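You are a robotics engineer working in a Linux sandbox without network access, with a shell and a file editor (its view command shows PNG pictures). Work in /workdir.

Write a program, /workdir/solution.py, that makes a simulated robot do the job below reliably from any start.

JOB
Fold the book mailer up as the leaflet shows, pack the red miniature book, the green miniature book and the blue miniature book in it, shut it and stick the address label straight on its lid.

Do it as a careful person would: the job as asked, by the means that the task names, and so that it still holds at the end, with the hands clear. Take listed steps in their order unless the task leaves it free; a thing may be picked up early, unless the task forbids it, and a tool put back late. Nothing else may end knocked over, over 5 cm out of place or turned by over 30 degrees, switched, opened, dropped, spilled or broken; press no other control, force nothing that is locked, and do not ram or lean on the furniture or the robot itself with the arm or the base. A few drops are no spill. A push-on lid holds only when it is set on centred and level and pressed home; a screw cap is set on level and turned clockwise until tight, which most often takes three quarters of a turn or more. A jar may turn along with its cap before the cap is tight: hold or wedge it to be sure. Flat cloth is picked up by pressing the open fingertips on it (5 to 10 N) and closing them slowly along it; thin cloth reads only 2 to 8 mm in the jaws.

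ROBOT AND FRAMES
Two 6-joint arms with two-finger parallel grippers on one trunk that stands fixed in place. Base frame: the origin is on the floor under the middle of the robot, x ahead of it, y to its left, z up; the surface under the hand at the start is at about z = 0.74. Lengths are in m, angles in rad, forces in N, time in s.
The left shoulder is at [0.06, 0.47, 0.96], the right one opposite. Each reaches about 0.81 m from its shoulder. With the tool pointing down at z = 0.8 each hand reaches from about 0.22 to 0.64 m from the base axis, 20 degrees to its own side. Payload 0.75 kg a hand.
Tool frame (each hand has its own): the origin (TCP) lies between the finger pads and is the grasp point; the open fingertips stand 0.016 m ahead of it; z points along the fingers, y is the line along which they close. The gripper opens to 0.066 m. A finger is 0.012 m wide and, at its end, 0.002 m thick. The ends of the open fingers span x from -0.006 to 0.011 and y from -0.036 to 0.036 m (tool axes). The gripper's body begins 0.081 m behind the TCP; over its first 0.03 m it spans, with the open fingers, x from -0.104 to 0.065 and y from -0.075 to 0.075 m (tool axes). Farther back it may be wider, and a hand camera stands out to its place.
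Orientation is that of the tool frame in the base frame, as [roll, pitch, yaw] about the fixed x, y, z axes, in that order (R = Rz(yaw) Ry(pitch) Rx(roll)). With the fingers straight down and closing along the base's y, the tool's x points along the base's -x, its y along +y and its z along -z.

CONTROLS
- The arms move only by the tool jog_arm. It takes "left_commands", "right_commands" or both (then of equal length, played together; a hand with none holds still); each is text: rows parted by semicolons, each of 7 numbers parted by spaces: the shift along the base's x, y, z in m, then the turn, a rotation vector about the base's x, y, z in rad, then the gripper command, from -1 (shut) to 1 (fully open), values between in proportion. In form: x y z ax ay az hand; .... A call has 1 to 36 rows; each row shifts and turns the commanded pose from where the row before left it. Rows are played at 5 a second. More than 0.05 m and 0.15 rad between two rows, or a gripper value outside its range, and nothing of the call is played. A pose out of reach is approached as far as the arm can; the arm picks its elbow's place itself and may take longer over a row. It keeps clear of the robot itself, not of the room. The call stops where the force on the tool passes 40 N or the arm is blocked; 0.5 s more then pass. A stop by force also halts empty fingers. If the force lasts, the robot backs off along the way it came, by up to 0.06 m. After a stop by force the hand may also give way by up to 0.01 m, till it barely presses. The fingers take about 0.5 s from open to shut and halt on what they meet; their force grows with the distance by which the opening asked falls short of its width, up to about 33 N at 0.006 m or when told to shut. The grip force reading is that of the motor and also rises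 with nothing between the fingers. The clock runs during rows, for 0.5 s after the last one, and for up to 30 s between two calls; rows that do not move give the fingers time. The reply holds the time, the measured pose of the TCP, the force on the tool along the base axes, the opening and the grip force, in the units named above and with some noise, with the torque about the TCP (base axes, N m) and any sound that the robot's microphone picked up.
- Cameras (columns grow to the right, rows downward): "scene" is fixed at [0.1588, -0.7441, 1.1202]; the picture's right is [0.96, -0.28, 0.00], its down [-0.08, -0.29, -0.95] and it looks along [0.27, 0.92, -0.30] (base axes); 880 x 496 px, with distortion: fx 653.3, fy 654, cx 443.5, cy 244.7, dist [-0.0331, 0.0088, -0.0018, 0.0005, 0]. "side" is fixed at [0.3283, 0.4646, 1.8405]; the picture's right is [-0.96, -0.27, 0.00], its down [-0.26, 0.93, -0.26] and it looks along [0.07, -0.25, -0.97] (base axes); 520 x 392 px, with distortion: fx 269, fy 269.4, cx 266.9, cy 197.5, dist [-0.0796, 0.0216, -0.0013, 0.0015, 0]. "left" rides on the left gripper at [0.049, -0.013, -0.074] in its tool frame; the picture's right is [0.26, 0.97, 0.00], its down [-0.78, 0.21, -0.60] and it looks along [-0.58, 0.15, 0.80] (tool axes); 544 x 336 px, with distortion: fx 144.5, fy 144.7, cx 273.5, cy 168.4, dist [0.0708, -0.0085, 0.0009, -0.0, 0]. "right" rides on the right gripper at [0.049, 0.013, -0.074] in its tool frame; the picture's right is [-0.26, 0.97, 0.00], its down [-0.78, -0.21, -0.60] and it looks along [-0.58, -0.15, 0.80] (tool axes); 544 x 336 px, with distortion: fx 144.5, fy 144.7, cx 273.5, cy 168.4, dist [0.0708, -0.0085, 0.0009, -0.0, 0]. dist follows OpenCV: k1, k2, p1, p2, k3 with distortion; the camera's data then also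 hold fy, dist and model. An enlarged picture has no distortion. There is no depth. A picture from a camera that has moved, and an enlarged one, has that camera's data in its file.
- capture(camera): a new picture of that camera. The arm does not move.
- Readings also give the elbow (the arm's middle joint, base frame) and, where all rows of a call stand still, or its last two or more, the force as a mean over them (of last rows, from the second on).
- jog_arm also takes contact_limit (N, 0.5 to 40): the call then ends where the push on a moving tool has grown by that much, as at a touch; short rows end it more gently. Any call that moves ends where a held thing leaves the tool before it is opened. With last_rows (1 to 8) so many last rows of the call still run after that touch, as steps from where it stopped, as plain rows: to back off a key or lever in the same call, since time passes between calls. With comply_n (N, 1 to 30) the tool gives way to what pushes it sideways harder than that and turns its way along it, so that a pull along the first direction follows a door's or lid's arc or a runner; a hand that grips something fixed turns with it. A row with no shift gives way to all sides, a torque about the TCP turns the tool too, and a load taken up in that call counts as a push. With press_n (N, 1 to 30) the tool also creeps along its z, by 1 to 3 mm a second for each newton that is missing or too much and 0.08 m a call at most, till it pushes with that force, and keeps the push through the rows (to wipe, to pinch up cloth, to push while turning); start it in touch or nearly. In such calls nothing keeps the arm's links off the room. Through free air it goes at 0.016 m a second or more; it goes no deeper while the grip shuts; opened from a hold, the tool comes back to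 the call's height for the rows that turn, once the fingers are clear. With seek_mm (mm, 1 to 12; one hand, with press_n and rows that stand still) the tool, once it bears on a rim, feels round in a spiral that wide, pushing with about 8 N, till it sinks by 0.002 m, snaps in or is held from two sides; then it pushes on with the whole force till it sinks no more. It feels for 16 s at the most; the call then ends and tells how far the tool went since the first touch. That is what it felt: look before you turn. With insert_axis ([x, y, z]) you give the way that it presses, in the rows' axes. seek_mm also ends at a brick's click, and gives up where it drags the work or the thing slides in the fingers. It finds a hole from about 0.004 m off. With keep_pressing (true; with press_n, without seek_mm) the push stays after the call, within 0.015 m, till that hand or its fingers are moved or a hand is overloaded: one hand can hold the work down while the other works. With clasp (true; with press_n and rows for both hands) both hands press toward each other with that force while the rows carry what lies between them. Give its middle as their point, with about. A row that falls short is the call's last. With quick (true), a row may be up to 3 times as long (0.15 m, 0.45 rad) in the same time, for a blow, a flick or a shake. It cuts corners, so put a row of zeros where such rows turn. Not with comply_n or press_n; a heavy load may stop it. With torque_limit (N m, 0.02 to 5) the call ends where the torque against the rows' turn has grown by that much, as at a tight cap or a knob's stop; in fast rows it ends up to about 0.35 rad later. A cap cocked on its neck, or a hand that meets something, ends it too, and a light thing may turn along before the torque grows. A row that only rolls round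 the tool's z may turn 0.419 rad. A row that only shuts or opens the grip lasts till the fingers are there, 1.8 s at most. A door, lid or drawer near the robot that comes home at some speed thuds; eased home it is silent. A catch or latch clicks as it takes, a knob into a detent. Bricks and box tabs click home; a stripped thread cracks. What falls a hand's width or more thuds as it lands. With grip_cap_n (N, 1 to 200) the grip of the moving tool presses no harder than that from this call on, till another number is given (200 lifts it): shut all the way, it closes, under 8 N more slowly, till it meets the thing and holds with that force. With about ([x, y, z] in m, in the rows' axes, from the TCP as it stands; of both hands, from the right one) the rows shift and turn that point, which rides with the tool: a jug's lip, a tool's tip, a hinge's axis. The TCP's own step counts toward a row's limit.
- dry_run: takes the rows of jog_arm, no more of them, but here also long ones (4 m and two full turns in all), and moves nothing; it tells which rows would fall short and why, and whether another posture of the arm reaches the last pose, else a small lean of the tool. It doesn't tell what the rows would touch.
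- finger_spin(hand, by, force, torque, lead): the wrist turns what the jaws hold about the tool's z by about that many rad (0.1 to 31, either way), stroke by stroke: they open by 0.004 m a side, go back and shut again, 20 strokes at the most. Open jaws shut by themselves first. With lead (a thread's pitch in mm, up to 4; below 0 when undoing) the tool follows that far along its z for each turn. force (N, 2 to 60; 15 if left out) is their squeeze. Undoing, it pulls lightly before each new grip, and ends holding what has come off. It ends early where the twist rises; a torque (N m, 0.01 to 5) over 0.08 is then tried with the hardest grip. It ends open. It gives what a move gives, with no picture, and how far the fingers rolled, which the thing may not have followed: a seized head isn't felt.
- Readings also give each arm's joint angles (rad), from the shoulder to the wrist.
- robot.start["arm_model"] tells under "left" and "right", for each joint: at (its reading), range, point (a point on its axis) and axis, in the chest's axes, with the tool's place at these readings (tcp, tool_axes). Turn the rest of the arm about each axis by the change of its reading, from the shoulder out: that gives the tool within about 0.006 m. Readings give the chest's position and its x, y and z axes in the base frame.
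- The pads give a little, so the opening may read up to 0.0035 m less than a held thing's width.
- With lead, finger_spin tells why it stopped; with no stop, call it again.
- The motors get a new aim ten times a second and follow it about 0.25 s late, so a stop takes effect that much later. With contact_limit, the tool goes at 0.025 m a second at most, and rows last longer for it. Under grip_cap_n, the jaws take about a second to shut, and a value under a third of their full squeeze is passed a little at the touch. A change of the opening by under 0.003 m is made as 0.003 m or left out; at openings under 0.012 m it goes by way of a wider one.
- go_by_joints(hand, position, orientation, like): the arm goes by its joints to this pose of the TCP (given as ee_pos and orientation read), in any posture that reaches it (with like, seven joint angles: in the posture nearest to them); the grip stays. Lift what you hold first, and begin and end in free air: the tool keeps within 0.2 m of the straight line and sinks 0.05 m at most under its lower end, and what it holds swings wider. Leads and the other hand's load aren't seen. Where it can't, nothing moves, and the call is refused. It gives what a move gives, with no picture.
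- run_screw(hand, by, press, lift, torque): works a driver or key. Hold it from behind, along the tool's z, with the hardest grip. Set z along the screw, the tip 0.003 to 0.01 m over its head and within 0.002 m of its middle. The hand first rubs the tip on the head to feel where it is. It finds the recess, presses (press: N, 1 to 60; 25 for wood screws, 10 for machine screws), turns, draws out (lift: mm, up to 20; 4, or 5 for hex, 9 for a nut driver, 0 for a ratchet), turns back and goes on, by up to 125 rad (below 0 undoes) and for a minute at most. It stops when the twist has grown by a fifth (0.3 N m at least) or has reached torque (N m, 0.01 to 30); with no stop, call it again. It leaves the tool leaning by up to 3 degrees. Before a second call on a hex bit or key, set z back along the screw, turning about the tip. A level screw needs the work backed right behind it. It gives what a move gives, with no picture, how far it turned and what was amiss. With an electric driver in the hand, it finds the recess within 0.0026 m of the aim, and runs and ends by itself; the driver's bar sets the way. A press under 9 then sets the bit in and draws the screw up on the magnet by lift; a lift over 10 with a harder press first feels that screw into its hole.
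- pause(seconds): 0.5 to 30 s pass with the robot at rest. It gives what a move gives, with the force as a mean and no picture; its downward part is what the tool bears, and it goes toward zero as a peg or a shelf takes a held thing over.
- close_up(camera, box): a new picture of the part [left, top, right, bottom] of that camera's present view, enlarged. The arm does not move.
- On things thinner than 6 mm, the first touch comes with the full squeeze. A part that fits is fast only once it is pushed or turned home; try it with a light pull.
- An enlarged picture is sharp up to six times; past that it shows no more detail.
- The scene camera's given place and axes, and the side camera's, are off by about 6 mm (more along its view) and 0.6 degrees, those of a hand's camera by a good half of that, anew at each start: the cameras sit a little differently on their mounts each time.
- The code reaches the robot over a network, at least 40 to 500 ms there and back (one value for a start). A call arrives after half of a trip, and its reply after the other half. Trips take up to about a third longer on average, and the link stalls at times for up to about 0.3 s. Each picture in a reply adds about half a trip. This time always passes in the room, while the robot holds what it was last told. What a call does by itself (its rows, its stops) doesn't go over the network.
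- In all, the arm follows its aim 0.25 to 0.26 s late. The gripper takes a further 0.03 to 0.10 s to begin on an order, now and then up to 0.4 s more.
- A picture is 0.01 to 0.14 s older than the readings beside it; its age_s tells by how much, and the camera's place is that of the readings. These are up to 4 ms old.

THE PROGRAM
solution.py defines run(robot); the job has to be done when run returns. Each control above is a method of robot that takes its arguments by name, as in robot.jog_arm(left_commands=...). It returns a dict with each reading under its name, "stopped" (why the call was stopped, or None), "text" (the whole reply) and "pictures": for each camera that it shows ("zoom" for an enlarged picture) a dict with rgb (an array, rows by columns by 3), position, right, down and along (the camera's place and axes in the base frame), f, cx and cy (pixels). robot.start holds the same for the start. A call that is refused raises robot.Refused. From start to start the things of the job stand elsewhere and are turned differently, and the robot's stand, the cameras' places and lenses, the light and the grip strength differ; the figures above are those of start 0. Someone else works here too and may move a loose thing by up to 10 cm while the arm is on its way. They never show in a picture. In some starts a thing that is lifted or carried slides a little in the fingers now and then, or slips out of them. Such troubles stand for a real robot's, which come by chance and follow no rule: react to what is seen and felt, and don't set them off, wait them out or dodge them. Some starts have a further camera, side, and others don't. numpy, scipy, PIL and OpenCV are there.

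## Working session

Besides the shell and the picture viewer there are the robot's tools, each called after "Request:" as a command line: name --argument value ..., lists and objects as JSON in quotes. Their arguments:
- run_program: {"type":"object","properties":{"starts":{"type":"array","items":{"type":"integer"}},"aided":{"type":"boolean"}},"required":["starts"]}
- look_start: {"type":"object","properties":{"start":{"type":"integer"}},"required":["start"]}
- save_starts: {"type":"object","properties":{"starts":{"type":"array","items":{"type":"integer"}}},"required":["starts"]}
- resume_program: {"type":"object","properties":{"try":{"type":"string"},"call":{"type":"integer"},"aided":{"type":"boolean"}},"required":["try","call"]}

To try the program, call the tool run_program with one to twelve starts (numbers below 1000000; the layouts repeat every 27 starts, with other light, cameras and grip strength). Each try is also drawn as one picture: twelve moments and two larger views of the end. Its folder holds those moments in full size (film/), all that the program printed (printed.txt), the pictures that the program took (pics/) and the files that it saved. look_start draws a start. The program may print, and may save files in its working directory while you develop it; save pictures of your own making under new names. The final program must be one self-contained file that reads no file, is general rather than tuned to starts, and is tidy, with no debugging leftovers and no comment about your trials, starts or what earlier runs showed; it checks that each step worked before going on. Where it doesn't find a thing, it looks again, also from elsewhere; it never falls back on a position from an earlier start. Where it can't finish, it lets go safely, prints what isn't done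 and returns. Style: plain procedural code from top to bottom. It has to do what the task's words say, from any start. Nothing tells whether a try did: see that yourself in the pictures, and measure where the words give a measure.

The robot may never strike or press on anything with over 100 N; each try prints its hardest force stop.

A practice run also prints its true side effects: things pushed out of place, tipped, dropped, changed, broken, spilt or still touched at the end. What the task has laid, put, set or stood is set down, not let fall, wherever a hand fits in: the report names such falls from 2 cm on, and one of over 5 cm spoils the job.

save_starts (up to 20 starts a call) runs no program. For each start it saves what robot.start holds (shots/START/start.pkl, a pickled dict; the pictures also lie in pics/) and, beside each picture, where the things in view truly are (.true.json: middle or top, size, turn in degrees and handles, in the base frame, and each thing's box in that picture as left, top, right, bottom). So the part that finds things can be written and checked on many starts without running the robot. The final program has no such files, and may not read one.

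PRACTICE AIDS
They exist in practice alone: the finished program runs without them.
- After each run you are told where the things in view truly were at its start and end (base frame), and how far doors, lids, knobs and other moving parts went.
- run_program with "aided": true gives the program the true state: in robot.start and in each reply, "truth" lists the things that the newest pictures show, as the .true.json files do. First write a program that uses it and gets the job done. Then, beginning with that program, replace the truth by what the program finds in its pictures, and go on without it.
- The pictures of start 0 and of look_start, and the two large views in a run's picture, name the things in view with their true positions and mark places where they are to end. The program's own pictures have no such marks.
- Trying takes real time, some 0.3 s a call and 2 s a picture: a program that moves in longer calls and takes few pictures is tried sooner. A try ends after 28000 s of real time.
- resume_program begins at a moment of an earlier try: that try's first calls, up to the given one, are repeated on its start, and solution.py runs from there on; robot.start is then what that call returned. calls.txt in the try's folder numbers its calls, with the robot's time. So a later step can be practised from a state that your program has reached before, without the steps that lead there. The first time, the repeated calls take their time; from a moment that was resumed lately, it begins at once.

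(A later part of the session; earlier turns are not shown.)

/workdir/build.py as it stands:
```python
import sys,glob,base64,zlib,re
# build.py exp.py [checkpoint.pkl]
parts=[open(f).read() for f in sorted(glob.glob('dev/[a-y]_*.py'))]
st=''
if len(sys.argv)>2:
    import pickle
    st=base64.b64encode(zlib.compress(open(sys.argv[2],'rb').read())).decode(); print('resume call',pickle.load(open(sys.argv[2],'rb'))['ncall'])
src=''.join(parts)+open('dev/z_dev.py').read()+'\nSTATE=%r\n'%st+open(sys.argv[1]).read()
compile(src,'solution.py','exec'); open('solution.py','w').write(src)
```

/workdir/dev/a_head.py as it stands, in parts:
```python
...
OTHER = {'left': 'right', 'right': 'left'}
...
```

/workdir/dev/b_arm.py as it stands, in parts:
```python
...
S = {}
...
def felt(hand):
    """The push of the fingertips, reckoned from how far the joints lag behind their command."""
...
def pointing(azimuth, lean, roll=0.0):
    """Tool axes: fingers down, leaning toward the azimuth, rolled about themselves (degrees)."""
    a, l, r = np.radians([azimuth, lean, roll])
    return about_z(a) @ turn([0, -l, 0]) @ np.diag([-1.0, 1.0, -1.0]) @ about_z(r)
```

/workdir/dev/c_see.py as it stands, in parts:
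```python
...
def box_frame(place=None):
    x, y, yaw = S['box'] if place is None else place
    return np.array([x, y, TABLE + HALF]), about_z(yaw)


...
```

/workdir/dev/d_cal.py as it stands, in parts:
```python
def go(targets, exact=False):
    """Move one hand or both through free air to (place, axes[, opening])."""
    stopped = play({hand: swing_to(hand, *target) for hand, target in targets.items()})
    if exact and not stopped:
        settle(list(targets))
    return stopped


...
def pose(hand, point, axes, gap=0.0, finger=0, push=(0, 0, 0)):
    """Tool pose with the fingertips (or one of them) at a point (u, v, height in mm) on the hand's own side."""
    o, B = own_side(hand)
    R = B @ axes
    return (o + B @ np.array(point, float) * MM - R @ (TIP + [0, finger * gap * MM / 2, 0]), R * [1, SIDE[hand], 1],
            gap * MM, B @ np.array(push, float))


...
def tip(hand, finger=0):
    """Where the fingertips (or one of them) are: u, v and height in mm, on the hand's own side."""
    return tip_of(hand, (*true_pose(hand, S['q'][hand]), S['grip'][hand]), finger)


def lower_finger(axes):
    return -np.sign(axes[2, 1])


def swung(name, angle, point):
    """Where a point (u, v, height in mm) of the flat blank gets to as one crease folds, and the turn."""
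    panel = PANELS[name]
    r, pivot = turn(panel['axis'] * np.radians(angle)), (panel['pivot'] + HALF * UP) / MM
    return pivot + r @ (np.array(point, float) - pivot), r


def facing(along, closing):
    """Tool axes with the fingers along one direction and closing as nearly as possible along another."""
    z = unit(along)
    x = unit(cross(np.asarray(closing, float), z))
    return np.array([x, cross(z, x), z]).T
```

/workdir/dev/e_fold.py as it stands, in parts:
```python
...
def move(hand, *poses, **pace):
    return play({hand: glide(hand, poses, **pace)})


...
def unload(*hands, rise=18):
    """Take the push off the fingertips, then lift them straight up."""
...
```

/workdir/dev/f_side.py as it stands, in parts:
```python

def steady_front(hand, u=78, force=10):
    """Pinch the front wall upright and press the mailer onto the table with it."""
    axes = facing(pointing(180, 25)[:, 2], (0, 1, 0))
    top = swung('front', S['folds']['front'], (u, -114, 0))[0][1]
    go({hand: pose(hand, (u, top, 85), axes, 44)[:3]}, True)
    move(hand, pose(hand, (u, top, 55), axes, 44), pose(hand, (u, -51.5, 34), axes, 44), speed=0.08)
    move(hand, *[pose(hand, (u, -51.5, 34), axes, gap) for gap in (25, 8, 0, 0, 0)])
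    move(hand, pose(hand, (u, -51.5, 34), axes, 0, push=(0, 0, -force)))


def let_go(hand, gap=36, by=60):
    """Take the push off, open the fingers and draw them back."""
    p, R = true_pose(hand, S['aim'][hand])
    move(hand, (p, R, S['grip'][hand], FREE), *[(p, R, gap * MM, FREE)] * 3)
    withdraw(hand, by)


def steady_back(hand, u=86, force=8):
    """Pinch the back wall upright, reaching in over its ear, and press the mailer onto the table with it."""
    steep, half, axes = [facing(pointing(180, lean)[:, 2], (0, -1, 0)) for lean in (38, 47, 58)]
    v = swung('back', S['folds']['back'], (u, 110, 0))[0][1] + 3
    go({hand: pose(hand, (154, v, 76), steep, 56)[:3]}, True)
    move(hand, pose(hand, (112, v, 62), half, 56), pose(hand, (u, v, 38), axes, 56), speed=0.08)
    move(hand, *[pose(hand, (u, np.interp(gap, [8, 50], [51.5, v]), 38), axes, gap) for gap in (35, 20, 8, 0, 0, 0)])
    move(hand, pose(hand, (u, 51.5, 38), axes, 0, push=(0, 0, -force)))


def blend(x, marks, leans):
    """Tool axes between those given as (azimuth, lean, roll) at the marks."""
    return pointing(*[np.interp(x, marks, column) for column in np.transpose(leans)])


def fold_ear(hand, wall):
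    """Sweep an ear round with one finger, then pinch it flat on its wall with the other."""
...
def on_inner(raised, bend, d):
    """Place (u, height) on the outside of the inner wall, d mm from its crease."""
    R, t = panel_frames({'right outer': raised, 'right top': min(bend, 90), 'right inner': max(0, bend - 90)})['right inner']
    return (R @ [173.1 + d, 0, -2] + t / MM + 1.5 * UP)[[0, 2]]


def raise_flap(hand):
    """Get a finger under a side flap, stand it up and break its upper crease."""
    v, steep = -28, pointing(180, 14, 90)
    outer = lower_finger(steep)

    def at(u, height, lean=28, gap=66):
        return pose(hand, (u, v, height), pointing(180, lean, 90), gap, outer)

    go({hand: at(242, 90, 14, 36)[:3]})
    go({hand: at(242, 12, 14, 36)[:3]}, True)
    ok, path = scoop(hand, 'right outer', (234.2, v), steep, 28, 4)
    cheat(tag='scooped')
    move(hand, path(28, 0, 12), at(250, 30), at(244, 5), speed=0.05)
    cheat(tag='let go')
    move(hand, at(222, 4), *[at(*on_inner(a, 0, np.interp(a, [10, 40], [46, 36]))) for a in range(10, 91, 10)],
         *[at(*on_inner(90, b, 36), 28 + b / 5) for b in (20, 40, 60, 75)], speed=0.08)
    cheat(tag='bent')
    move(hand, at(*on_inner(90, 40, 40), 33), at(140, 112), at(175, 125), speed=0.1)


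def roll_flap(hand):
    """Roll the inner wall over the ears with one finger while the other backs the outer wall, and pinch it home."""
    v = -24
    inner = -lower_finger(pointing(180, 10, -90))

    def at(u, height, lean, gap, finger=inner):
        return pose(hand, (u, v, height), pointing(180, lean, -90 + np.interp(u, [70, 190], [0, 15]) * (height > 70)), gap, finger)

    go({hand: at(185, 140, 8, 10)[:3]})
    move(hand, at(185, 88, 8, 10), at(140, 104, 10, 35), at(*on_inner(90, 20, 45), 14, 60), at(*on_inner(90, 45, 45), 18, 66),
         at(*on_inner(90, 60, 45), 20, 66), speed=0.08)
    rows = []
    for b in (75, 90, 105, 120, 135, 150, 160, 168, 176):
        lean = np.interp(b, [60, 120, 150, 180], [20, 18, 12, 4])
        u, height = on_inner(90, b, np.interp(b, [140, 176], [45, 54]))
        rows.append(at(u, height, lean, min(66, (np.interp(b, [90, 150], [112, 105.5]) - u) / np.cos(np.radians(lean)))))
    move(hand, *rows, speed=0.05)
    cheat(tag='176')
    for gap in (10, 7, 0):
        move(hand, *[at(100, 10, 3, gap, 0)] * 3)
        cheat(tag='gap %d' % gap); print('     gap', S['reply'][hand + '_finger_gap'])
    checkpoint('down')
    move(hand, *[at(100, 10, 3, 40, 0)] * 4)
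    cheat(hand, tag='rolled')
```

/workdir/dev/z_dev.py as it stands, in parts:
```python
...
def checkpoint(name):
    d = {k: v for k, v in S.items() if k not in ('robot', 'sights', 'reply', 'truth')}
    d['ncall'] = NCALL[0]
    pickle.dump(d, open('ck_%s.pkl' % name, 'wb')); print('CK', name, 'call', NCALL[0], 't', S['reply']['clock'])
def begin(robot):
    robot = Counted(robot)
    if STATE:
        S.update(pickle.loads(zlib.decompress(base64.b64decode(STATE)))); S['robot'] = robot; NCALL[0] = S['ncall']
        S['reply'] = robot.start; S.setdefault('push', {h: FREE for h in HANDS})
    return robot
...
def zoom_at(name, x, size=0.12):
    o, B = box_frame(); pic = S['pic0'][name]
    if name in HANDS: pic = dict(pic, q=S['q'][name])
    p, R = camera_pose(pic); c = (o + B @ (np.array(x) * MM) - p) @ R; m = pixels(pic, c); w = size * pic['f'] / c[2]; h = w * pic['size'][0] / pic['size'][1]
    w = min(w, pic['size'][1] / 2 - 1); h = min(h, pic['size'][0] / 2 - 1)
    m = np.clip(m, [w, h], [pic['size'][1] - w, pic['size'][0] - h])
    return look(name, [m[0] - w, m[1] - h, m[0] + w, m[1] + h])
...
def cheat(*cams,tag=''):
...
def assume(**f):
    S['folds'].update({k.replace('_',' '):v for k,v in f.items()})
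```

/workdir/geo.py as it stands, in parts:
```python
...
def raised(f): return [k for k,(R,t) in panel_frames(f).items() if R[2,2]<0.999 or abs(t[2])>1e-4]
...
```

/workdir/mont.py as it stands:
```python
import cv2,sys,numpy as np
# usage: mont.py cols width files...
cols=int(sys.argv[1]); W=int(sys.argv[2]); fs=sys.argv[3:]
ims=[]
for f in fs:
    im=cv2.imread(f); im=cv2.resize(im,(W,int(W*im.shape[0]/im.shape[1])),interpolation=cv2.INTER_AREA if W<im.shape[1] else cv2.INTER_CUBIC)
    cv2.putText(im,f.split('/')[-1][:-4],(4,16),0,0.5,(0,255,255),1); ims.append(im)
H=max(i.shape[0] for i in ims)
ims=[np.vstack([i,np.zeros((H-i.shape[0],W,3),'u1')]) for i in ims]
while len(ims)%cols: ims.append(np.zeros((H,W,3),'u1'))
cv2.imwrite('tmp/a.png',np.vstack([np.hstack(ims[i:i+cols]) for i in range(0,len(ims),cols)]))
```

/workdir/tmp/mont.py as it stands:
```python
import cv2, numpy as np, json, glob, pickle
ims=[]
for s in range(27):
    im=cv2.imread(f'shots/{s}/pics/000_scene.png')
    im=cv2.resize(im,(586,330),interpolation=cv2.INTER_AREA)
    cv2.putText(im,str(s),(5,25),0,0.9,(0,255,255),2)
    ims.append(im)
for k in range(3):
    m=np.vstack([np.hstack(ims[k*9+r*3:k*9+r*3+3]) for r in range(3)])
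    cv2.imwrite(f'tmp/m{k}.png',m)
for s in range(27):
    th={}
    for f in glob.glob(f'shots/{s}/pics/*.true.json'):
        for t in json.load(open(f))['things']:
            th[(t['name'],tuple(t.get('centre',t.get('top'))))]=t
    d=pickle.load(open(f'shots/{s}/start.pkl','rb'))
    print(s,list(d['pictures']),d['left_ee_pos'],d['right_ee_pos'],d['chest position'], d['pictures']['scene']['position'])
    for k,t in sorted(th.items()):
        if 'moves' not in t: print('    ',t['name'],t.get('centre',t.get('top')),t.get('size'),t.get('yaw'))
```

Request:
resume_program --try "runs/040_start15" --call 115 --aided true

```text
start 15: the program ran to its end; ended at 294 s after 48 calls; force stops 0; side effects: parcel back is still touched; parcel right dust is still touched; parcel right back ear is still touched; picture: runs/042_start15/film.png
truly, at the start (base frame, m): book mailer middle [0.338, 0.037, 0.741], turned -91.0 degrees; miniature book middle [0.586, 0.341, 0.76], turned 4.0 degrees; book mailer inside top [0.342, 0.036, 0.743], turned -91.0 degrees; miniature book middle [0.572, 0.448, 0.76], turned 7.0 degrees; miniature book middle [0.559, 0.555, 0.76], turned 10.0 degrees; address label middle [0.358, -0.263, 0.815], turned -94.0 degrees; book mailer back wall middle [0.422, 0.036, 0.741], turned to -0.0 degrees (shut 90.0, open 0.0); book mailer right outer wall middle [0.337, -0.098, 0.741], turned to -0.0 degrees (shut 90.0, open 0.0); book mailer front wall middle [0.256, 0.037, 0.741], turned to 0.0 degrees (shut 90.0, open 0.0); book mailer right back ear middle [0.419, -0.087, 0.741], turned to 0.0 degrees (shut 90.0, open 0.0); book mailer right front ear middle [0.256, -0.085, 0.741], turned to -0.0 degrees (shut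 90.0, open 0.0); book mailer right wall top middle [0.337, -0.133, 0.741], turned to -0.0 degrees (shut 90.0, open 0.0); book mailer lid middle [0.503, 0.035, 0.741], turned to -0.0 degrees (shut 90.0, open 0.0); book mailer right inner wall middle [0.336, -0.167, 0.741], turned to -0.0 degrees (shut 90.0, open 0.0); book mailer right lid wing middle [0.502, -0.08, 0.741], turned to 0.0 degrees (shut 90.0, open 0.0); book mailer left outer wall middle [0.34, 0.172, 0.741], turned to -0.0 degrees (shut 90.0, open 0.0)
truly, at the end (base frame, m): book mailer middle [0.426, 0.037, 0.742], turned -97.0 degrees; miniature book middle [0.586, 0.341, 0.76], turned 4.0 degrees; book mailer inside top [0.43, 0.036, 0.743], turned -97.0 degrees; miniature book middle [0.572, 0.448, 0.76], turned 7.0 degrees; miniature book middle [0.559, 0.555, 0.76], turned 10.0 degrees; address label middle [0.358, -0.263, 0.815], turned -94.0 degrees; book mailer left front ear middle [0.406, 0.14, 0.774], turned to 90.4 degrees (shut 90.0, open 0.0); book mailer right back ear middle [0.464, -0.092, 0.772], turned to -8.6 degrees (shut 90.0, open 0.0); book mailer left outer wall middle [0.442, 0.171, 0.742], turned to 0.2 degrees (shut 90.0, open 0.0); book mailer left back ear middle [0.466, 0.128, 0.771], turned to 101.0 degrees (shut 90.0, open 0.0); book mailer right lid wing middle [0.464, -0.084, 0.854], turned to -12.7 degrees (shut 90.0, open 0.0); book mailer right outer wall middle [0.409, -0.097, 0.742], turned to 0.2 degrees (shut 90.0, open 0.0); book mailer left wall top middle [0.447, 0.205, 0.742], turned to -0.3 degrees (shut 90.0, open 0.0); book mailer right wall top middle [0.404, -0.132, 0.742], turned to 0.1 degrees (shut 90.0, open 0.0); book mailer back wall middle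 [0.476, 0.03, 0.773], turned to 91.3 degrees (shut 90.0, open 0.0); book mailer front wall middle [0.371, 0.043, 0.773], turned to 83.0 degrees (shut 90.0, open 0.0)
truly, parts that move: book mailer back wall turns from 90 (shut) to 0 (open) degrees: -0 at the start, -0 to 91.6 on the way, 91.3 at the end; book mailer right outer wall turns from 90 (shut) to 0 (open) degrees: -0 at the start, -0 to 0.3 on the way, 0.2 at the end; book mailer front wall turns from 90 (shut) to 0 (open) degrees: 0 at the start, 0 to 89 on the way, 83 at the end; book mailer right back ear turns from 90 (shut) to 0 (open) degrees: 0 at the start, -13.5 to 0 on the way, -8.6 at the end; book mailer right front ear turns from 90 (shut) to 0 (open) degrees: -0 at the start, -13.3 to -0 on the way, -13.3 at the end; book mailer right wall top turns from 90 (shut) to 0 (open) degrees: -0 at the start, -0 to 0.1 on the way, 0.1 at the end; book mailer lid turns from 90 (shut) to 0 (open) degrees: -0 at the start, -0 to 1.5 on the way, 1.5 at the end; book mailer right inner wall turns from 90 (shut) to 0 (open) degrees: -0 at the start, -0 to -0 on the way, -0 at the end
  swept B=91 F=76 LBE=119 LFE=-13 L=2 RBE=-6 RFE=-13 RW=-12 | [422.9  38.2 -96.5]
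  pinched B=91 F=76 LBE=172 LFE=-13 L=2 RBE=-6 RFE=-13 RW=-11 | [422.1  37.6 -96.3]
     gap 0.0041
  back ear B=91 F=76 LBE=101 LFE=-13 L=4 RBE=-6 RFE=-13 RW=-11 | [421.3  37.5 -95.9]
  swept B=91 F=76 LBE=101 LFE=112 L=2 RBE=-6 RFE=-13 RW=-12 | [422.3  37.5 -96.2]
  pinched B=91 F=89 LBE=101 LFE=172 RBE=-8 RFE=-13 RW=-13 | [425.7  36.7 -97.2]
     gap 0.004
  front ear B=92 F=84 LBE=101 LFE=101 L=3 RBE=-9 RFE=-13 RW=-14 | [427.1  36.9 -98.1]
CK ears call 136 t 241.5
  scooped B=91 F=83 LBE=101 LFE=101 L=2 RBE=-9 RFE=-13 RW=-13 | [425.8  36.2 -97.2]
  let go B=91 F=84 LBE=101 LFE=101 RBE=-9 RFE=-13 RW=-13 | [425.6  36.4 -97.2]
  bent B=91 F=83 LBE=101 LFE=101 RBE=-9 RFE=-13 RW=-13 | [425.6  36.4 -97.2]
  raised B=91 F=84 LBE=101 LFE=101 RBE=-9 RFE=-13 RW=-13 | [425.5  36.4 -97.2]
CK raised call 150 t 271.0
  176 B=91 F=83 LBE=101 LFE=100 RBE=-9 RFE=-13 RW=-13 | [425.6  36.5 -97.2]
  gap 10 B=91 F=83 LBE=101 LFE=94 RBE=-9 RFE=-13 RW=-13 | [425.5  36.4 -97.2]
     gap 0.0094
  gap 7 B=91 F=83 LBE=101 LFE=92 RBE=-9 RFE=-13 RW=-13 | [425.5  36.5 -97.2]
     gap 0.0066
  gap 0 B=91 F=83 LBE=101 LFE=90 RBE=-9 RFE=-13 RW=-13 | [425.6  36.5 -97.2]
     gap 0.0022
CK down call 160 t 290.9
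  rolled B=91 F=83 LBE=101 LFE=90 RBE=-9 RFE=-13 RW=-13 | [425.6  36.6 -97.2] [0.5 0.2 3.5]
CK left call 163 t 293.0
```

```bash
cd /workdir && ls runs/042_start15/pics | tr '\n' ' '; sed -n 136,150p runs/042_start15/calls.txt | cut -c1-60 | tr '\n' ';'; python3 mont.py 3 600 $(ls runs/042_start15/pics/*_zoom.png | sed -n 7,9p)
```

```text
150_right.json 150_right.png 157_zoom.json 157_zoom.png 160_zoom.json 160_zoom.png 163_zoom.json 163_zoom.png 169_zoom.json 169_zoom.png 171_zoom.json 171_zoom.png 174_zoom.json 174_zoom.png 184_zoom.json 184_zoom.png 186_zoom.json 186_zoom.png 188_zoom.json 188_zoom.png 190_zoom.json 190_zoom.png 195_zoom.json 195_zoom.png 197_zoom.json 197_zoom.png 199_zoom.json 199_zoom.png 201_zoom.json 201_zoom.png 204_zoom.json 204_zoom.png 205_left.json 205_left.png 136 241.9 s close_up;137 246.1 s jog_arm;138 248.0 s jog_arm;139 249.2 s jog_arm;140 250.5 s jog_arm;141 251.7 s jog_arm;142 253.8 s jog_arm;143 258.6 s jog_arm;144 259.0 s close_up;145 261.8 s jog_arm;146 262.2 s close_up;147 268.0 s jog_arm;148 268.4 s close_up;149 271.0 s jog_arm;150 271.4 s close_up;
```

View /workdir/tmp/a.png

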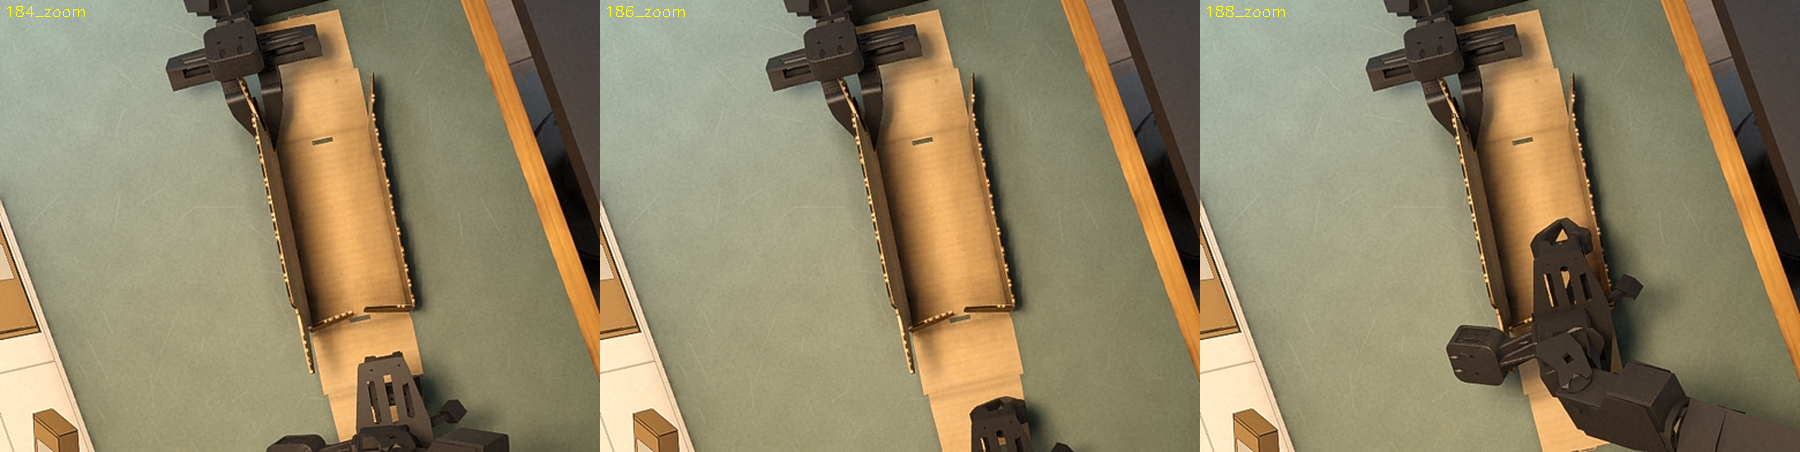

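```bash
cd /workdir
python3 - <<'E'
s=open('dev/f_side.py').read()
a=s.index('def steady_front'); b=s.index('def let_go')
s=s[:a]+'''def on_front(hand, height=34, force=0, gap=0, v=-51.5):
    """The pose that pinches the front wall."""
    return pose(hand, (62, v, height), facing(pointing(180, 25)[:, 2], (0, 1, 0)), gap, push=(0, 0, -force))


def steady_front(hand):
    """Pinch the front wall upright and press the mailer onto the table with it."""
    top = swung('front', S['folds']['front'], (0, -114, 0))[0][1]
    go({hand: on_front(hand, 85, 0, 44, top)[:3]}, True)
    move(hand, on_front(hand, 55, 0, 44, top), on_front(hand, gap=44), speed=0.08)
    move(hand, *[on_front(hand, gap=gap) for gap in (25, 8, 0, 0, 0)])
    move(hand, on_front(hand, force=10))


'''+s[b:]
a=s.index('def steady_back'); b=s.index('def blend')
s=s[:a]+s[b:]
a=s.index('def raise_flap'); b=s.index('def roll_flap')
s=s[:a]+'''def raise_flap(hand):
    """Tip the mailer up to get a finger under a side flap, stand that up and break its upper crease."""
    holder, outer = OTHER[hand], lower_finger(pointing(180, 30, 90))

    def at(u, height, lean=30):
        return pose(hand, (u, -28, height), pointing(180, lean, 90), 66, outer)

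    go({hand: at(248, 80)[:3]})
    move(holder, on_front(holder), on_front(holder, 60, v=-48.5))
    cheat(tag='lifted')
    move(hand, at(246, 8), at(240, 5), at(226, 5), speed=0.08)
    move(holder, on_front(holder), on_front(holder, force=10))
    cheat(tag='lowered')
    move(hand, *[at(*on_inner(a, 0, np.interp(a, [10, 40], [48, 36]))) for a in range(10, 91, 10)],
         *[at(*on_inner(90, b, 36), 28 + b / 5) for b in (20, 40, 60, 75)], speed=0.08)
    cheat(tag='bent')
    move(hand, at(*on_inner(90, 40, 40), 33), at(140, 112), at(175, 125), speed=0.1)


'''+s[b:]
open('dev/f_side.py','w').write(s)
E
cat > exp/e21.py <<'E'
def run(robot):
    robot=begin(robot)
    steady_front('right'); assume(front=90); unload('left',rise=80); cheat(tag='pinched')
    fold_ear('left','back'); assume(left_back_ear=100); cheat(tag='back ear')
    fold_ear('left','front'); assume(left_front_ear=100); cheat(tag='front ear'); checkpoint('ears')
    raise_flap('left'); cheat(tag='raised'); checkpoint('raised')
    roll_flap('left'); checkpoint('left')
E
sed -i "/cheat(tag='swept')/d; /cheat(tag='pinched'); print/d" dev/f_side.py
python3 build.py exp/e21.py runs/036_start15/ck_walls.pkl && python3 mock.py -q
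```

```text
resume call 105
time 75.60000000000001
```

Request:
resume_program --try "runs/036_start15" --call 105 --aided true

```text
start 15: the program ran to its end; ended at 287 s after 50 calls; force stops 0; side effects: parcel front is still touched; parcel left inner is still touched; picture: runs/043_start15/film.png
truly, at the start (base frame, m): book mailer middle [0.338, 0.037, 0.741], turned -91.0 degrees; miniature book middle [0.586, 0.341, 0.76], turned 4.0 degrees; book mailer inside top [0.342, 0.036, 0.743], turned -91.0 degrees; miniature book middle [0.572, 0.448, 0.76], turned 7.0 degrees; miniature book middle [0.559, 0.555, 0.76], turned 10.0 degrees; address label middle [0.358, -0.263, 0.815], turned -94.0 degrees; book mailer back wall middle [0.422, 0.036, 0.741], turned to -0.0 degrees (shut 90.0, open 0.0); book mailer right outer wall middle [0.337, -0.098, 0.741], turned to -0.0 degrees (shut 90.0, open 0.0); book mailer front wall middle [0.256, 0.037, 0.741], turned to 0.0 degrees (shut 90.0, open 0.0); book mailer right back ear middle [0.419, -0.087, 0.741], turned to 0.0 degrees (shut 90.0, open 0.0); book mailer right front ear middle [0.256, -0.085, 0.741], turned to -0.0 degrees (shut 90.0, open 0.0); book mailer right wall top middle [0.337, -0.133, 0.741], turned to -0.0 degrees (shut 90.0, open 0.0); book mailer lid middle [0.503, 0.035, 0.741], turned to -0.0 degrees (shut 90.0, open 0.0); book mailer right inner wall middle [0.336, -0.167, 0.741], turned to -0.0 degrees (shut 90.0, open 0.0); book mailer right lid wing middle [0.502, -0.08, 0.741], turned to 0.0 degrees (shut 90.0, open 0.0); book mailer left outer wall middle [0.34, 0.172, 0.741], turned to -0.0 degrees (shut 90.0, open 0.0)
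truly, at the end (base frame, m): book mailer middle [0.426, 0.036, 0.741], turned -96.0 degrees; miniature book middle [0.586, 0.341, 0.76], turned 4.0 degrees; book mailer inside top [0.43, 0.035, 0.743], turned -96.0 degrees; miniature book middle [0.572, 0.448, 0.76], turned 7.0 degrees; miniature book middle [0.559, 0.555, 0.76], turned 10.0 degrees; address label middle [0.358, -0.263, 0.815], turned -94.0 degrees; book mailer left front ear middle [0.409, 0.138, 0.772], turned to 89.5 degrees (shut 90.0, open 0.0); book mailer left outer wall middle [0.438, 0.139, 0.773], turned to 88.8 degrees (shut 90.0, open 0.0); book mailer left inner wall middle [0.436, 0.123, 0.779], turned to 97.8 degrees (shut 90.0, open 0.0); book mailer left wall top middle [0.437, 0.136, 0.806], turned to 63.3 degrees (shut 90.0, open 0.0); book mailer right front ear middle [0.357, -0.079, 0.772], turned to -13.3 degrees (shut 90.0, open 0.0); book mailer left back ear middle [0.471, 0.131, 0.775], turned to 89.2 degrees (shut 90.0, open 0.0); book mailer front wall middle [0.375, 0.041, 0.773], turned to 90.1 degrees (shut 90.0, open 0.0); book mailer right outer wall middle [0.411, -0.099, 0.742], turned to 0.2 degrees (shut 90.0, open 0.0); book mailer right wall top middle [0.408, -0.133, 0.742], turned to 0.1 degrees (shut 90.0, open 0.0); book mailer right back ear middle [0.474, -0.092, 0.77], turned to -13.5 degrees (shut 90.0, open 0.0)
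truly, parts that move: book mailer back wall turns from 90 (shut) to 0 (open) degrees: -0 at the start, -0 to 88.7 on the way, 80 at the end; book mailer right outer wall turns from 90 (shut) to 0 (open) degrees: -0 at the start, -0 to 0.2 on the way, 0.2 at the end; book mailer front wall turns from 90 (shut) to 0 (open) degrees: 0 at the start, 0 to 91.6 on the way, 90.1 at the end; book mailer right back ear turns from 90 (shut) to 0 (open) degrees: 0 at the start, -13.5 to 0 on the way, -13.5 at the end; book mailer right front ear turns from 90 (shut) to 0 (open) degrees: -0 at the start, -13.3 to -0 on the way, -13.3 at the end; book mailer right wall top turns from 90 (shut) to 0 (open) degrees: -0 at the start, -0 to 0.1 on the way, 0.1 at the end; book mailer lid turns from 90 (shut) to 0 (open) degrees: -0 at the start, -0.2 to -0 on the way, -0.2 at the end; book mailer right inner wall turns from 90 (shut) to 0 (open) degrees: -0 at the start, -0 to -0 on the way, -0 at the end
  pinched B=83 F=91 LBE=-14 LFE=-13 L=2 RBE=-14 RFE=-13 RW=-17 | [419.8  38.1 -95.4]
  back ear B=86 F=91 LBE=101 LFE=-13 L=-2 RBE=-14 RFE=-13 RW=-17 | [419.5  39.9 -94.6]
  front ear B=83 F=90 LBE=101 LFE=101 RBE=-14 RFE=-13 RW=-17 | [422.6  38.3 -96.2]
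CK ears call 132 t 243.9
  lifted B=81 tilt=13 F=78 LBE=101 LFE=101 RBE=-14 RFE=-13 RW=-17 | [422.5  36.5 -96. ]
  lowered B=80 F=90 LBE=101 LFE=101 LI=2 LO=5 LT=2 RBE=-14 RFE=-13 RW=-17 | [425.3  36.1 -95.8]
  bent B=80 F=90 LBE=101 LFE=101 LI=12 LO=91 LT=63 RBE=-14 RFE=-13 RW=-17 | [425.4  36.2 -95.8]
  raised B=80 F=90 LBE=101 LFE=101 LO=46 LT=31 RBE=-14 RFE=-13 RW=-17 | [425.2  36.2 -95.7]
CK raised call 142 t 264.1
  176 B=80 F=90 LBE=90 LFE=91 LI=100 LO=90 LT=73 RBE=-14 RFE=-13 RW=-17 | [426.   35.6 -96.2]
  gap 10 B=81 F=90 LBE=90 LFE=90 LI=110 LO=90 LT=69 RBE=-14 RFE=-13 RW=-17 | [426.1  35.5 -96.2]
     gap 0.0103
  gap 7 B=81 F=90 LBE=90 LFE=90 LI=111 LO=90 LT=70 RBE=-14 RFE=-13 RW=-17 | [426.3  35.5 -96.3]
     gap 0.009
  gap 0 B=81 F=90 LBE=90 LFE=90 LI=111 LO=90 LT=70 RBE=-14 RFE=-13 RW=-17 | [426.3  35.5 -96.3]
     gap 0.0089
CK down call 152 t 283.9
  rolled B=81 F=90 LBE=89 LFE=90 LI=98 LO=89 LT=63 RBE=-14 RFE=-13 RW=-17 | [426.2  35.5 -96.3] [-0.8 -1.2 -3.3]
CK left call 155 t 286.3
```

```bash
cd /workdir
cat > exp/e22.py <<'E'
def run(robot):
    robot=begin(robot)
    hand='left'
    def at(h,gap,f=0,u=100): return pose(hand,(u,-24,h),pointing(180,3,-90),gap,0,push=(0,0,-f))
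    def show(t): cheat(tag=t); print('      ',tip(hand),S['reply'][hand+'_finger_gap'],box_frame()[1].T@felt(hand))
    move(hand,at(10,0,8),at(10,0,8)); show('8N')
    move(hand,at(10,0,16),at(10,0,16)); show('16N')
    move(hand,*[at(10,12)]*3,at(28,12),at(28,12),*[at(28,0)]*4); show('regrip')
    move(hand,at(28,0,10),at(28,0,10)); show('10N')
    move(hand,at(28,0,20),at(28,0,20)); show('20N')
    move(hand,at(18,0,20),at(18,0,20)); show('20N+')
    checkpoint('pressed')
    zoom_at('scene',(-100,0,35),0.08)
E
python3 build.py exp/e22.py runs/043_start15/ck_down.pkl && python3 mock.py -q
```

```text
resume call 152
time 10.399999999999991
```

Request:
resume_program --try "runs/043_start15" --call 152 --aided true

```text
start 15: the program ran to its end; ended at 300 s after 13 calls; force stops 0; side effects: parcel front is still touched; parcel left side is still touched; parcel left inner is still touched; picture: runs/044_start15/film.png
truly, at the start (base frame, m): book mailer middle [0.338, 0.037, 0.741], turned -91.0 degrees; miniature book middle [0.586, 0.341, 0.76], turned 4.0 degrees; book mailer inside top [0.342, 0.036, 0.743], turned -91.0 degrees; miniature book middle [0.572, 0.448, 0.76], turned 7.0 degrees; miniature book middle [0.559, 0.555, 0.76], turned 10.0 degrees; address label middle [0.358, -0.263, 0.815], turned -94.0 degrees; book mailer back wall middle [0.422, 0.036, 0.741], turned to -0.0 degrees (shut 90.0, open 0.0); book mailer right outer wall middle [0.337, -0.098, 0.741], turned to -0.0 degrees (shut 90.0, open 0.0); book mailer front wall middle [0.256, 0.037, 0.741], turned to 0.0 degrees (shut 90.0, open 0.0); book mailer right back ear middle [0.419, -0.087, 0.741], turned to 0.0 degrees (shut 90.0, open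 0.0); book mailer right front ear middle [0.256, -0.085, 0.741], turned to -0.0 degrees (shut 90.0, open 0.0); book mailer right wall top middle [0.337, -0.133, 0.741], turned to -0.0 degrees (shut 90.0, open 0.0); book mailer lid middle [0.503, 0.035, 0.741], turned to -0.0 degrees (shut 90.0, open 0.0); book mailer right inner wall middle [0.336, -0.167, 0.741], turned to -0.0 degrees (shut 90.0, open 0.0); book mailer right lid wing middle [0.502, -0.08, 0.741], turned to 0.0 degrees (shut 90.0, open 0.0); book mailer left outer wall middle [0.34, 0.172, 0.741], turned to -0.0 degrees (shut 90.0, open 0.0)
truly, at the end (base frame, m): book mailer middle [0.425, 0.037, 0.741], turned -96.0 degrees; miniature book middle [0.586, 0.341, 0.76], turned 4.0 degrees; book mailer inside top [0.429, 0.036, 0.743], turned -96.0 degrees; miniature book middle [0.572, 0.448, 0.76], turned 7.0 degrees; miniature book middle [0.559, 0.555, 0.76], turned 10.0 degrees; address label middle [0.358, -0.263, 0.815], turned -94.0 degrees; book mailer left front ear middle [0.406, 0.139, 0.772], turned to 89.5 degrees (shut 90.0, open 0.0); book mailer left inner wall middle [0.435, 0.133, 0.776], turned to 107.2 degrees (shut 90.0, open 0.0); book mailer left outer wall middle [0.435, 0.14, 0.773], turned to 89.9 degrees (shut 90.0, open 0.0); book mailer left wall top middle [0.435, 0.136, 0.806], turned to 73.0 degrees (shut 90.0, open 0.0); book mailer right front ear middle [0.357, -0.079, 0.772], turned to -13.3 degrees (shut 90.0, open 0.0); book mailer left back ear middle [0.468, 0.133, 0.775], turned to 89.5 degrees (shut 90.0, open 0.0); book mailer front wall middle [0.374, 0.042, 0.773], turned to 89.8 degrees (shut 90.0, open 0.0); book mailer right outer wall middle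 [0.412, -0.098, 0.742], turned to 0.2 degrees (shut 90.0, open 0.0); book mailer left lid wing middle [0.504, 0.145, 0.853], turned to 0.9 degrees (shut 90.0, open 0.0); book mailer right wall top middle [0.409, -0.132, 0.742], turned to 0.1 degrees (shut 90.0, open 0.0)
truly, parts that move: book mailer back wall turns from 90 (shut) to 0 (open) degrees: -0 at the start, -0 to 88.7 on the way, 80 at the end; book mailer right outer wall turns from 90 (shut) to 0 (open) degrees: -0 at the start, -0 to 0.2 on the way, 0.2 at the end; book mailer front wall turns from 90 (shut) to 0 (open) degrees: 0 at the start, 0 to 91.6 on the way, 89.8 at the end; book mailer right back ear turns from 90 (shut) to 0 (open) degrees: 0 at the start, -13.5 to 0 on the way, -13.5 at the end; book mailer right front ear turns from 90 (shut) to 0 (open) degrees: -0 at the start, -13.3 to -0 on the way, -13.3 at the end; book mailer right wall top turns from 90 (shut) to 0 (open) degrees: -0 at the start, -0 to 0.1 on the way, 0.1 at the end; book mailer lid turns from 90 (shut) to 0 (open) degrees: -0 at the start, -0.2 to -0 on the way, -0.2 at the end; book mailer right inner wall turns from 90 (shut) to 0 (open) degrees: -0 at the start, -0 to -0 on the way, -0 at the end
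  8N B=81 F=90 LBE=90 LFE=90 LI=110 LO=90 LT=70 RBE=-14 RFE=-13 RW=-17 | [426.3  35.4 -96.3]
       [100.5 -19.   13.2] 0.0086 [  1.5   0.5 -12.4]
  16N B=81 F=90 LBE=90 LFE=90 LI=110 LO=90 LT=70 RBE=-14 RFE=-13 RW=-17 | [426.3  35.4 -96.3]
       [100.5 -19.1  13.1] 0.0086 [  1.9   1.1 -21.8]
  regrip B=82 F=90 LBE=90 LFE=90 LI=110 LO=90 LT=70 RBE=-14 RFE=-13 RW=-17 | [426.   35.9 -96.1]
       [100.6 -23.3  25.1] 0.0086 [ 0.8  0.9 -1. ]
  10N B=81 F=90 LBE=90 LFE=90 LI=111 LO=90 LT=70 RBE=-14 RFE=-13 RW=-17 | [425.4  36.4 -95.8]
       [100.5 -23.2  24.8] 0.0086 [-1.7 -2.4 -5. ]
  20N B=82 F=90 LBE=90 LFE=90 LI=111 LO=90 LT=70 RBE=-14 RFE=-13 RW=-17 | [425.1  36.7 -95.5]
       [100.4 -23.4  24.5] 0.0086 [ -2.5  -3.3 -14.6]
  20N+ B=82 F=90 LBE=90 LFE=90 LI=109 LO=90 LT=71 RBE=-14 RFE=-13 RW=-17 | [425.2  36.7 -95.5]
       [100.3 -23.2  24. ] 0.0086 [  4.7   5.6 -29.5]
CK pressed call 164 t 298.6
```

```bash
cd /workdir && cat > exp/e22.py <<'E'
def run(robot):
    robot=begin(robot)
    hand='left'
    def at(h,gap,f=0,u=100.3): return pose(hand,(u,-24,h),pointing(180,3,-90),gap,0,push=(0,0,-f))
    def show(t): cheat(tag=t); print('      ',tip(hand),S['reply'][hand+'_finger_gap'],S['reply'][hand+'_finger_force'],box_frame()[1].T@felt(hand))
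    show('start')
    move(hand,at(25,0)); move(hand,*[at(25,13)]*3,at(34,13),at(34,13),*[at(34,7.5)]*4); show('regrip')
    move(hand,at(34,7.5,8),at(28,7.5,8),at(28,7.5,8),speed=.02); show('a')
    move(hand,at(20,7.5,8),at(20,7.5,8),speed=.02); show('b')
    move(hand,at(10,7.5,8),at(10,7.5,8),speed=.02); show('c')
    checkpoint('pressed')
    zoom_at('scene',(-100,0,35),0.08)
    zoom_at('left',(-100,25,55),0.04)
E
python3 build.py exp/e22.py runs/044_start15/ck_pressed.pkl && python3 mock.py -q
```

```text
resume call 164
time 9.199999999999996
```

Request:
resume_program --try "runs/044_start15" --call 164 --aided true

```text
start 15: the program ran to its end; ended at 313 s after 12 calls; force stops 0; side effects: parcel front is still touched; parcel left side is still touched; parcel left inner is still touched; picture: runs/045_start15/film.png
truly, at the start (base frame, m): book mailer middle [0.338, 0.037, 0.741], turned -91.0 degrees; miniature book middle [0.586, 0.341, 0.76], turned 4.0 degrees; book mailer inside top [0.342, 0.036, 0.743], turned -91.0 degrees; miniature book middle [0.572, 0.448, 0.76], turned 7.0 degrees; miniature book middle [0.559, 0.555, 0.76], turned 10.0 degrees; address label middle [0.358, -0.263, 0.815], turned -94.0 degrees; book mailer back wall middle [0.422, 0.036, 0.741], turned to -0.0 degrees (shut 90.0, open 0.0); book mailer right outer wall middle [0.337, -0.098, 0.741], turned to -0.0 degrees (shut 90.0, open 0.0); book mailer front wall middle [0.256, 0.037, 0.741], turned to 0.0 degrees (shut 90.0, open 0.0); book mailer right back ear middle [0.419, -0.087, 0.741], turned to 0.0 degrees (shut 90.0, open 0.0); book mailer right front ear middle [0.256, -0.085, 0.741], turned to -0.0 degrees (shut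 90.0, open 0.0); book mailer right wall top middle [0.337, -0.133, 0.741], turned to -0.0 degrees (shut 90.0, open 0.0); book mailer lid middle [0.503, 0.035, 0.741], turned to -0.0 degrees (shut 90.0, open 0.0); book mailer right inner wall middle [0.336, -0.167, 0.741], turned to -0.0 degrees (shut 90.0, open 0.0); book mailer right lid wing middle [0.502, -0.08, 0.741], turned to 0.0 degrees (shut 90.0, open 0.0); book mailer left outer wall middle [0.34, 0.172, 0.741], turned to -0.0 degrees (shut 90.0, open 0.0)
truly, at the end (base frame, m): book mailer middle [0.425, 0.037, 0.741], turned -96.0 degrees; miniature book middle [0.586, 0.341, 0.76], turned 4.0 degrees; book mailer inside top [0.429, 0.037, 0.743], turned -96.0 degrees; miniature book middle [0.572, 0.448, 0.76], turned 7.0 degrees; miniature book middle [0.559, 0.555, 0.76], turned 10.0 degrees; address label middle [0.358, -0.263, 0.815], turned -94.0 degrees; book mailer left outer wall middle [0.435, 0.14, 0.773], turned to 89.8 degrees (shut 90.0, open 0.0); book mailer left inner wall middle [0.435, 0.134, 0.776], turned to 104.8 degrees (shut 90.0, open 0.0); book mailer left wall top middle [0.435, 0.137, 0.805], turned to 75.5 degrees (shut 90.0, open 0.0); book mailer right front ear middle [0.357, -0.079, 0.771], turned to -13.3 degrees (shut 90.0, open 0.0); book mailer left back ear middle [0.468, 0.133, 0.774], turned to 89.5 degrees (shut 90.0, open 0.0); book mailer front wall middle [0.374, 0.042, 0.773], turned to 89.4 degrees (shut 90.0, open 0.0); book mailer right outer wall middle [0.412, -0.097, 0.742], turned to 0.2 degrees (shut 90.0, open 0.0); book mailer right wall top middle [0.409, -0.132, 0.742], turned to 0.1 degrees (shut 90.0, open 0.0); book mailer right back ear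 middle [0.474, -0.09, 0.77], turned to -13.4 degrees (shut 90.0, open 0.0); book mailer left lid wing middle [0.504, 0.145, 0.853], turned to 0.9 degrees (shut 90.0, open 0.0)
truly, parts that move: book mailer back wall turns from 90 (shut) to 0 (open) degrees: -0 at the start, -0 to -0 on the way, -0 at the end; book mailer right outer wall turns from 90 (shut) to 0 (open) degrees: -0 at the start, -0 to 0.2 on the way, 0.2 at the end; book mailer front wall turns from 90 (shut) to 0 (open) degrees: 0 at the start, 0 to 90.1 on the way, 89.4 at the end; book mailer right back ear turns from 90 (shut) to 0 (open) degrees: 0 at the start, -13.5 to 0 on the way, -13.4 at the end; book mailer right front ear turns from 90 (shut) to 0 (open) degrees: -0 at the start, -13.3 to -0 on the way, -13.3 at the end; book mailer right wall top turns from 90 (shut) to 0 (open) degrees: -0 at the start, -0 to 0.1 on the way, 0.1 at the end; book mailer lid turns from 90 (shut) to 0 (open) degrees: -0 at the start, -0 to -0 on the way, -0 at the end; book mailer right inner wall turns from 90 (shut) to 0 (open) degrees: -0 at the start, -0 to -0 on the way, -0 at the end
  start B=82 F=90 LBE=90 LFE=90 LI=108 LO=90 LT=72 RBE=-14 RFE=-13 RW=-17 | [425.2  36.8 -95.5]
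       [100.2 -23.2  24. ] 0.0086 22.8 [  4.7   5.6 -29.5]
  regrip B=82 F=90 LBE=90 LFE=90 LI=108 LO=90 LT=72 RBE=-14 RFE=-13 RW=-17 | [425.1  36.9 -95.5]
       [100.7 -24.8  30. ] 0.0088 13.8 [0.2 0.3 2. ]
  a B=82 F=89 LBE=90 LFE=90 LI=107 LO=90 LT=73 RBE=-13 RFE=-13 RW=-17 | [425.2  36.9 -95.5]
       [100.2 -24.4  29.5] 0.0088 14.2 [  0.7   1.  -10.3]
  b B=82 F=89 LBE=90 LFE=90 LI=106 LO=90 LT=74 RBE=-13 RFE=-13 RW=-17 | [425.2  37.  -95.5]
       [100.6 -24.9  19.1] 0.0094 6.5 [-1.8 -2.  -5.9]
  c B=82 F=89 LBE=90 LFE=90 LI=105 LO=90 LT=75 RBE=-13 RFE=-13 RW=-17 | [425.3  37.1 -95.5]
       [100.5 -25.9   9.1] 0.0095 6.7 [ 0.2  0.7 -8.7]
CK pressed call 174 t 311.6
```

```bash
cd /workdir && python3 mont.py 2 800 $(ls runs/045_start15/pics/*_zoom.png | tail -2)
```

```text
(no output)
```

View /workdir/tmp/a.png

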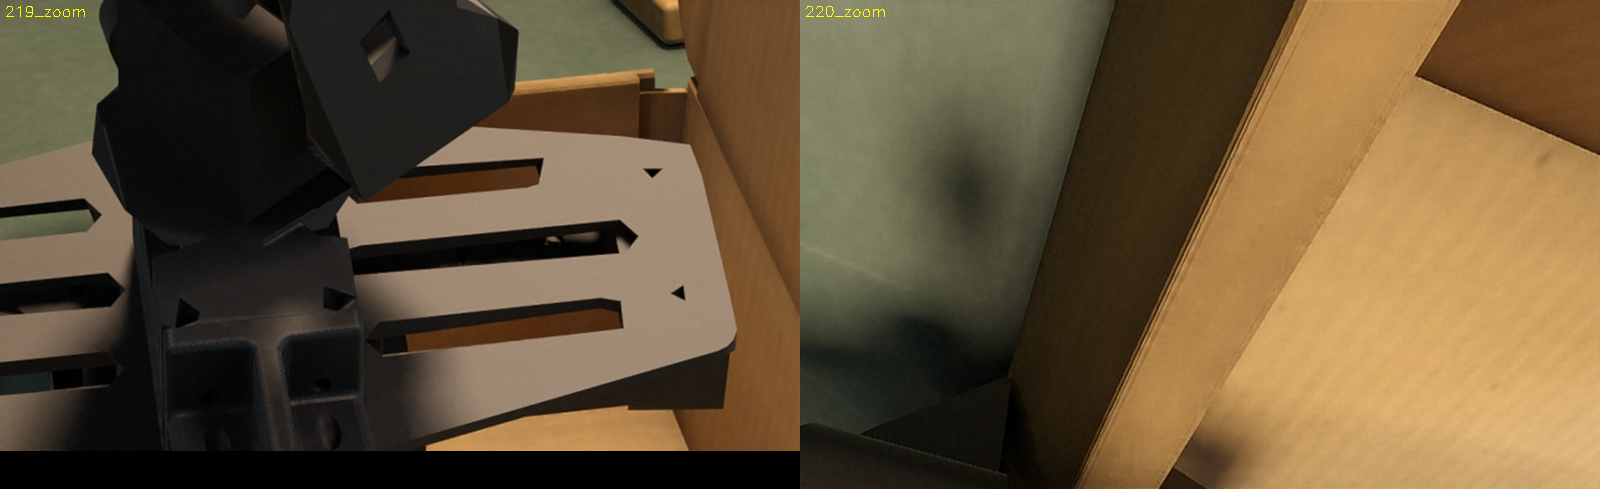

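```bash
cd /workdir
python3 - <<'E'
s=open('dev/f_side.py').read()
a=s.index('def roll_flap')
s=s[:a]+'''def roll_flap(hand):
    """Roll the inner wall over the ears with one finger while the other backs the outer wall, and pinch it home."""
    inner = -lower_finger(pointing(180, 10, -90))

    def at(u, height, lean, gap, finger=inner):
        return pose(hand, (u, -24, height), pointing(180, lean, -90 + np.interp(u, [70, 190], [0, 15]) * (height > 70)), gap, finger)

    def rolled(bend, d):
        lean = np.interp(bend, [60, 120, 150, 180], [20, 18, 12, 4])
        u, height = on_inner(90, bend, d)
        return at(u, height, lean, min(66, (np.interp(bend, [90, 150], [116, 105.5]) - u) / np.cos(np.radians(lean))))

    go({hand: at(185, 140, 8, 10)[:3]})
    move(hand, at(185, 88, 8, 10), at(140, 88, 10, 20), rolled(35, 20), speed=0.08)
    move(hand, rolled(60, 16), rolled(85, 15), rolled(108, 15), speed=0.04)
    cheat(tag='108'); print('    ', tip(hand, inner))
    move(hand, rolled(106, 25), rolled(112, 36), rolled(125, 44), speed=0.05)
    cheat(tag='125')
    move(hand, rolled(138, 46), rolled(150, 48), rolled(160, 50), rolled(168, 52), speed=0.05)
    cheat(tag='168')
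    move(hand, rolled(176, 54), speed=0.05)
    cheat(tag='176')
    for gap in (10, 7):
        move(hand, *[at(100, 10, 3, gap, 0)] * 3)
        cheat(tag='gap %d' % gap); print('     gap', S['reply'][hand + '_finger_gap'])
    checkpoint('down')
    move(hand, *[at(100, 10, 3, 40, 0)] * 4)
    cheat(hand, tag='rolled')
'''
open('dev/f_side.py','w').write(s)
E
cat > exp/e21.py <<'E'
def run(robot):
    robot=begin(robot)
    roll_flap('left'); checkpoint('left')
E
python3 build.py exp/e21.py runs/043_start15/ck_raised.pkl && python3 mock.py -q
```

```text
resume call 142
3 roll_flap:893 4 card left -10 left inner
4 roll_flap:895 4 card left -12 left inner
5 roll_flap:897 1 card left -12 left inner
6 roll_flap:900 3 card left -10 left inner
7 roll_flap:900 3 card left -10 left inner
8 roll_flap:903 4 card left -10 left inner
time 19.200000000000003
```

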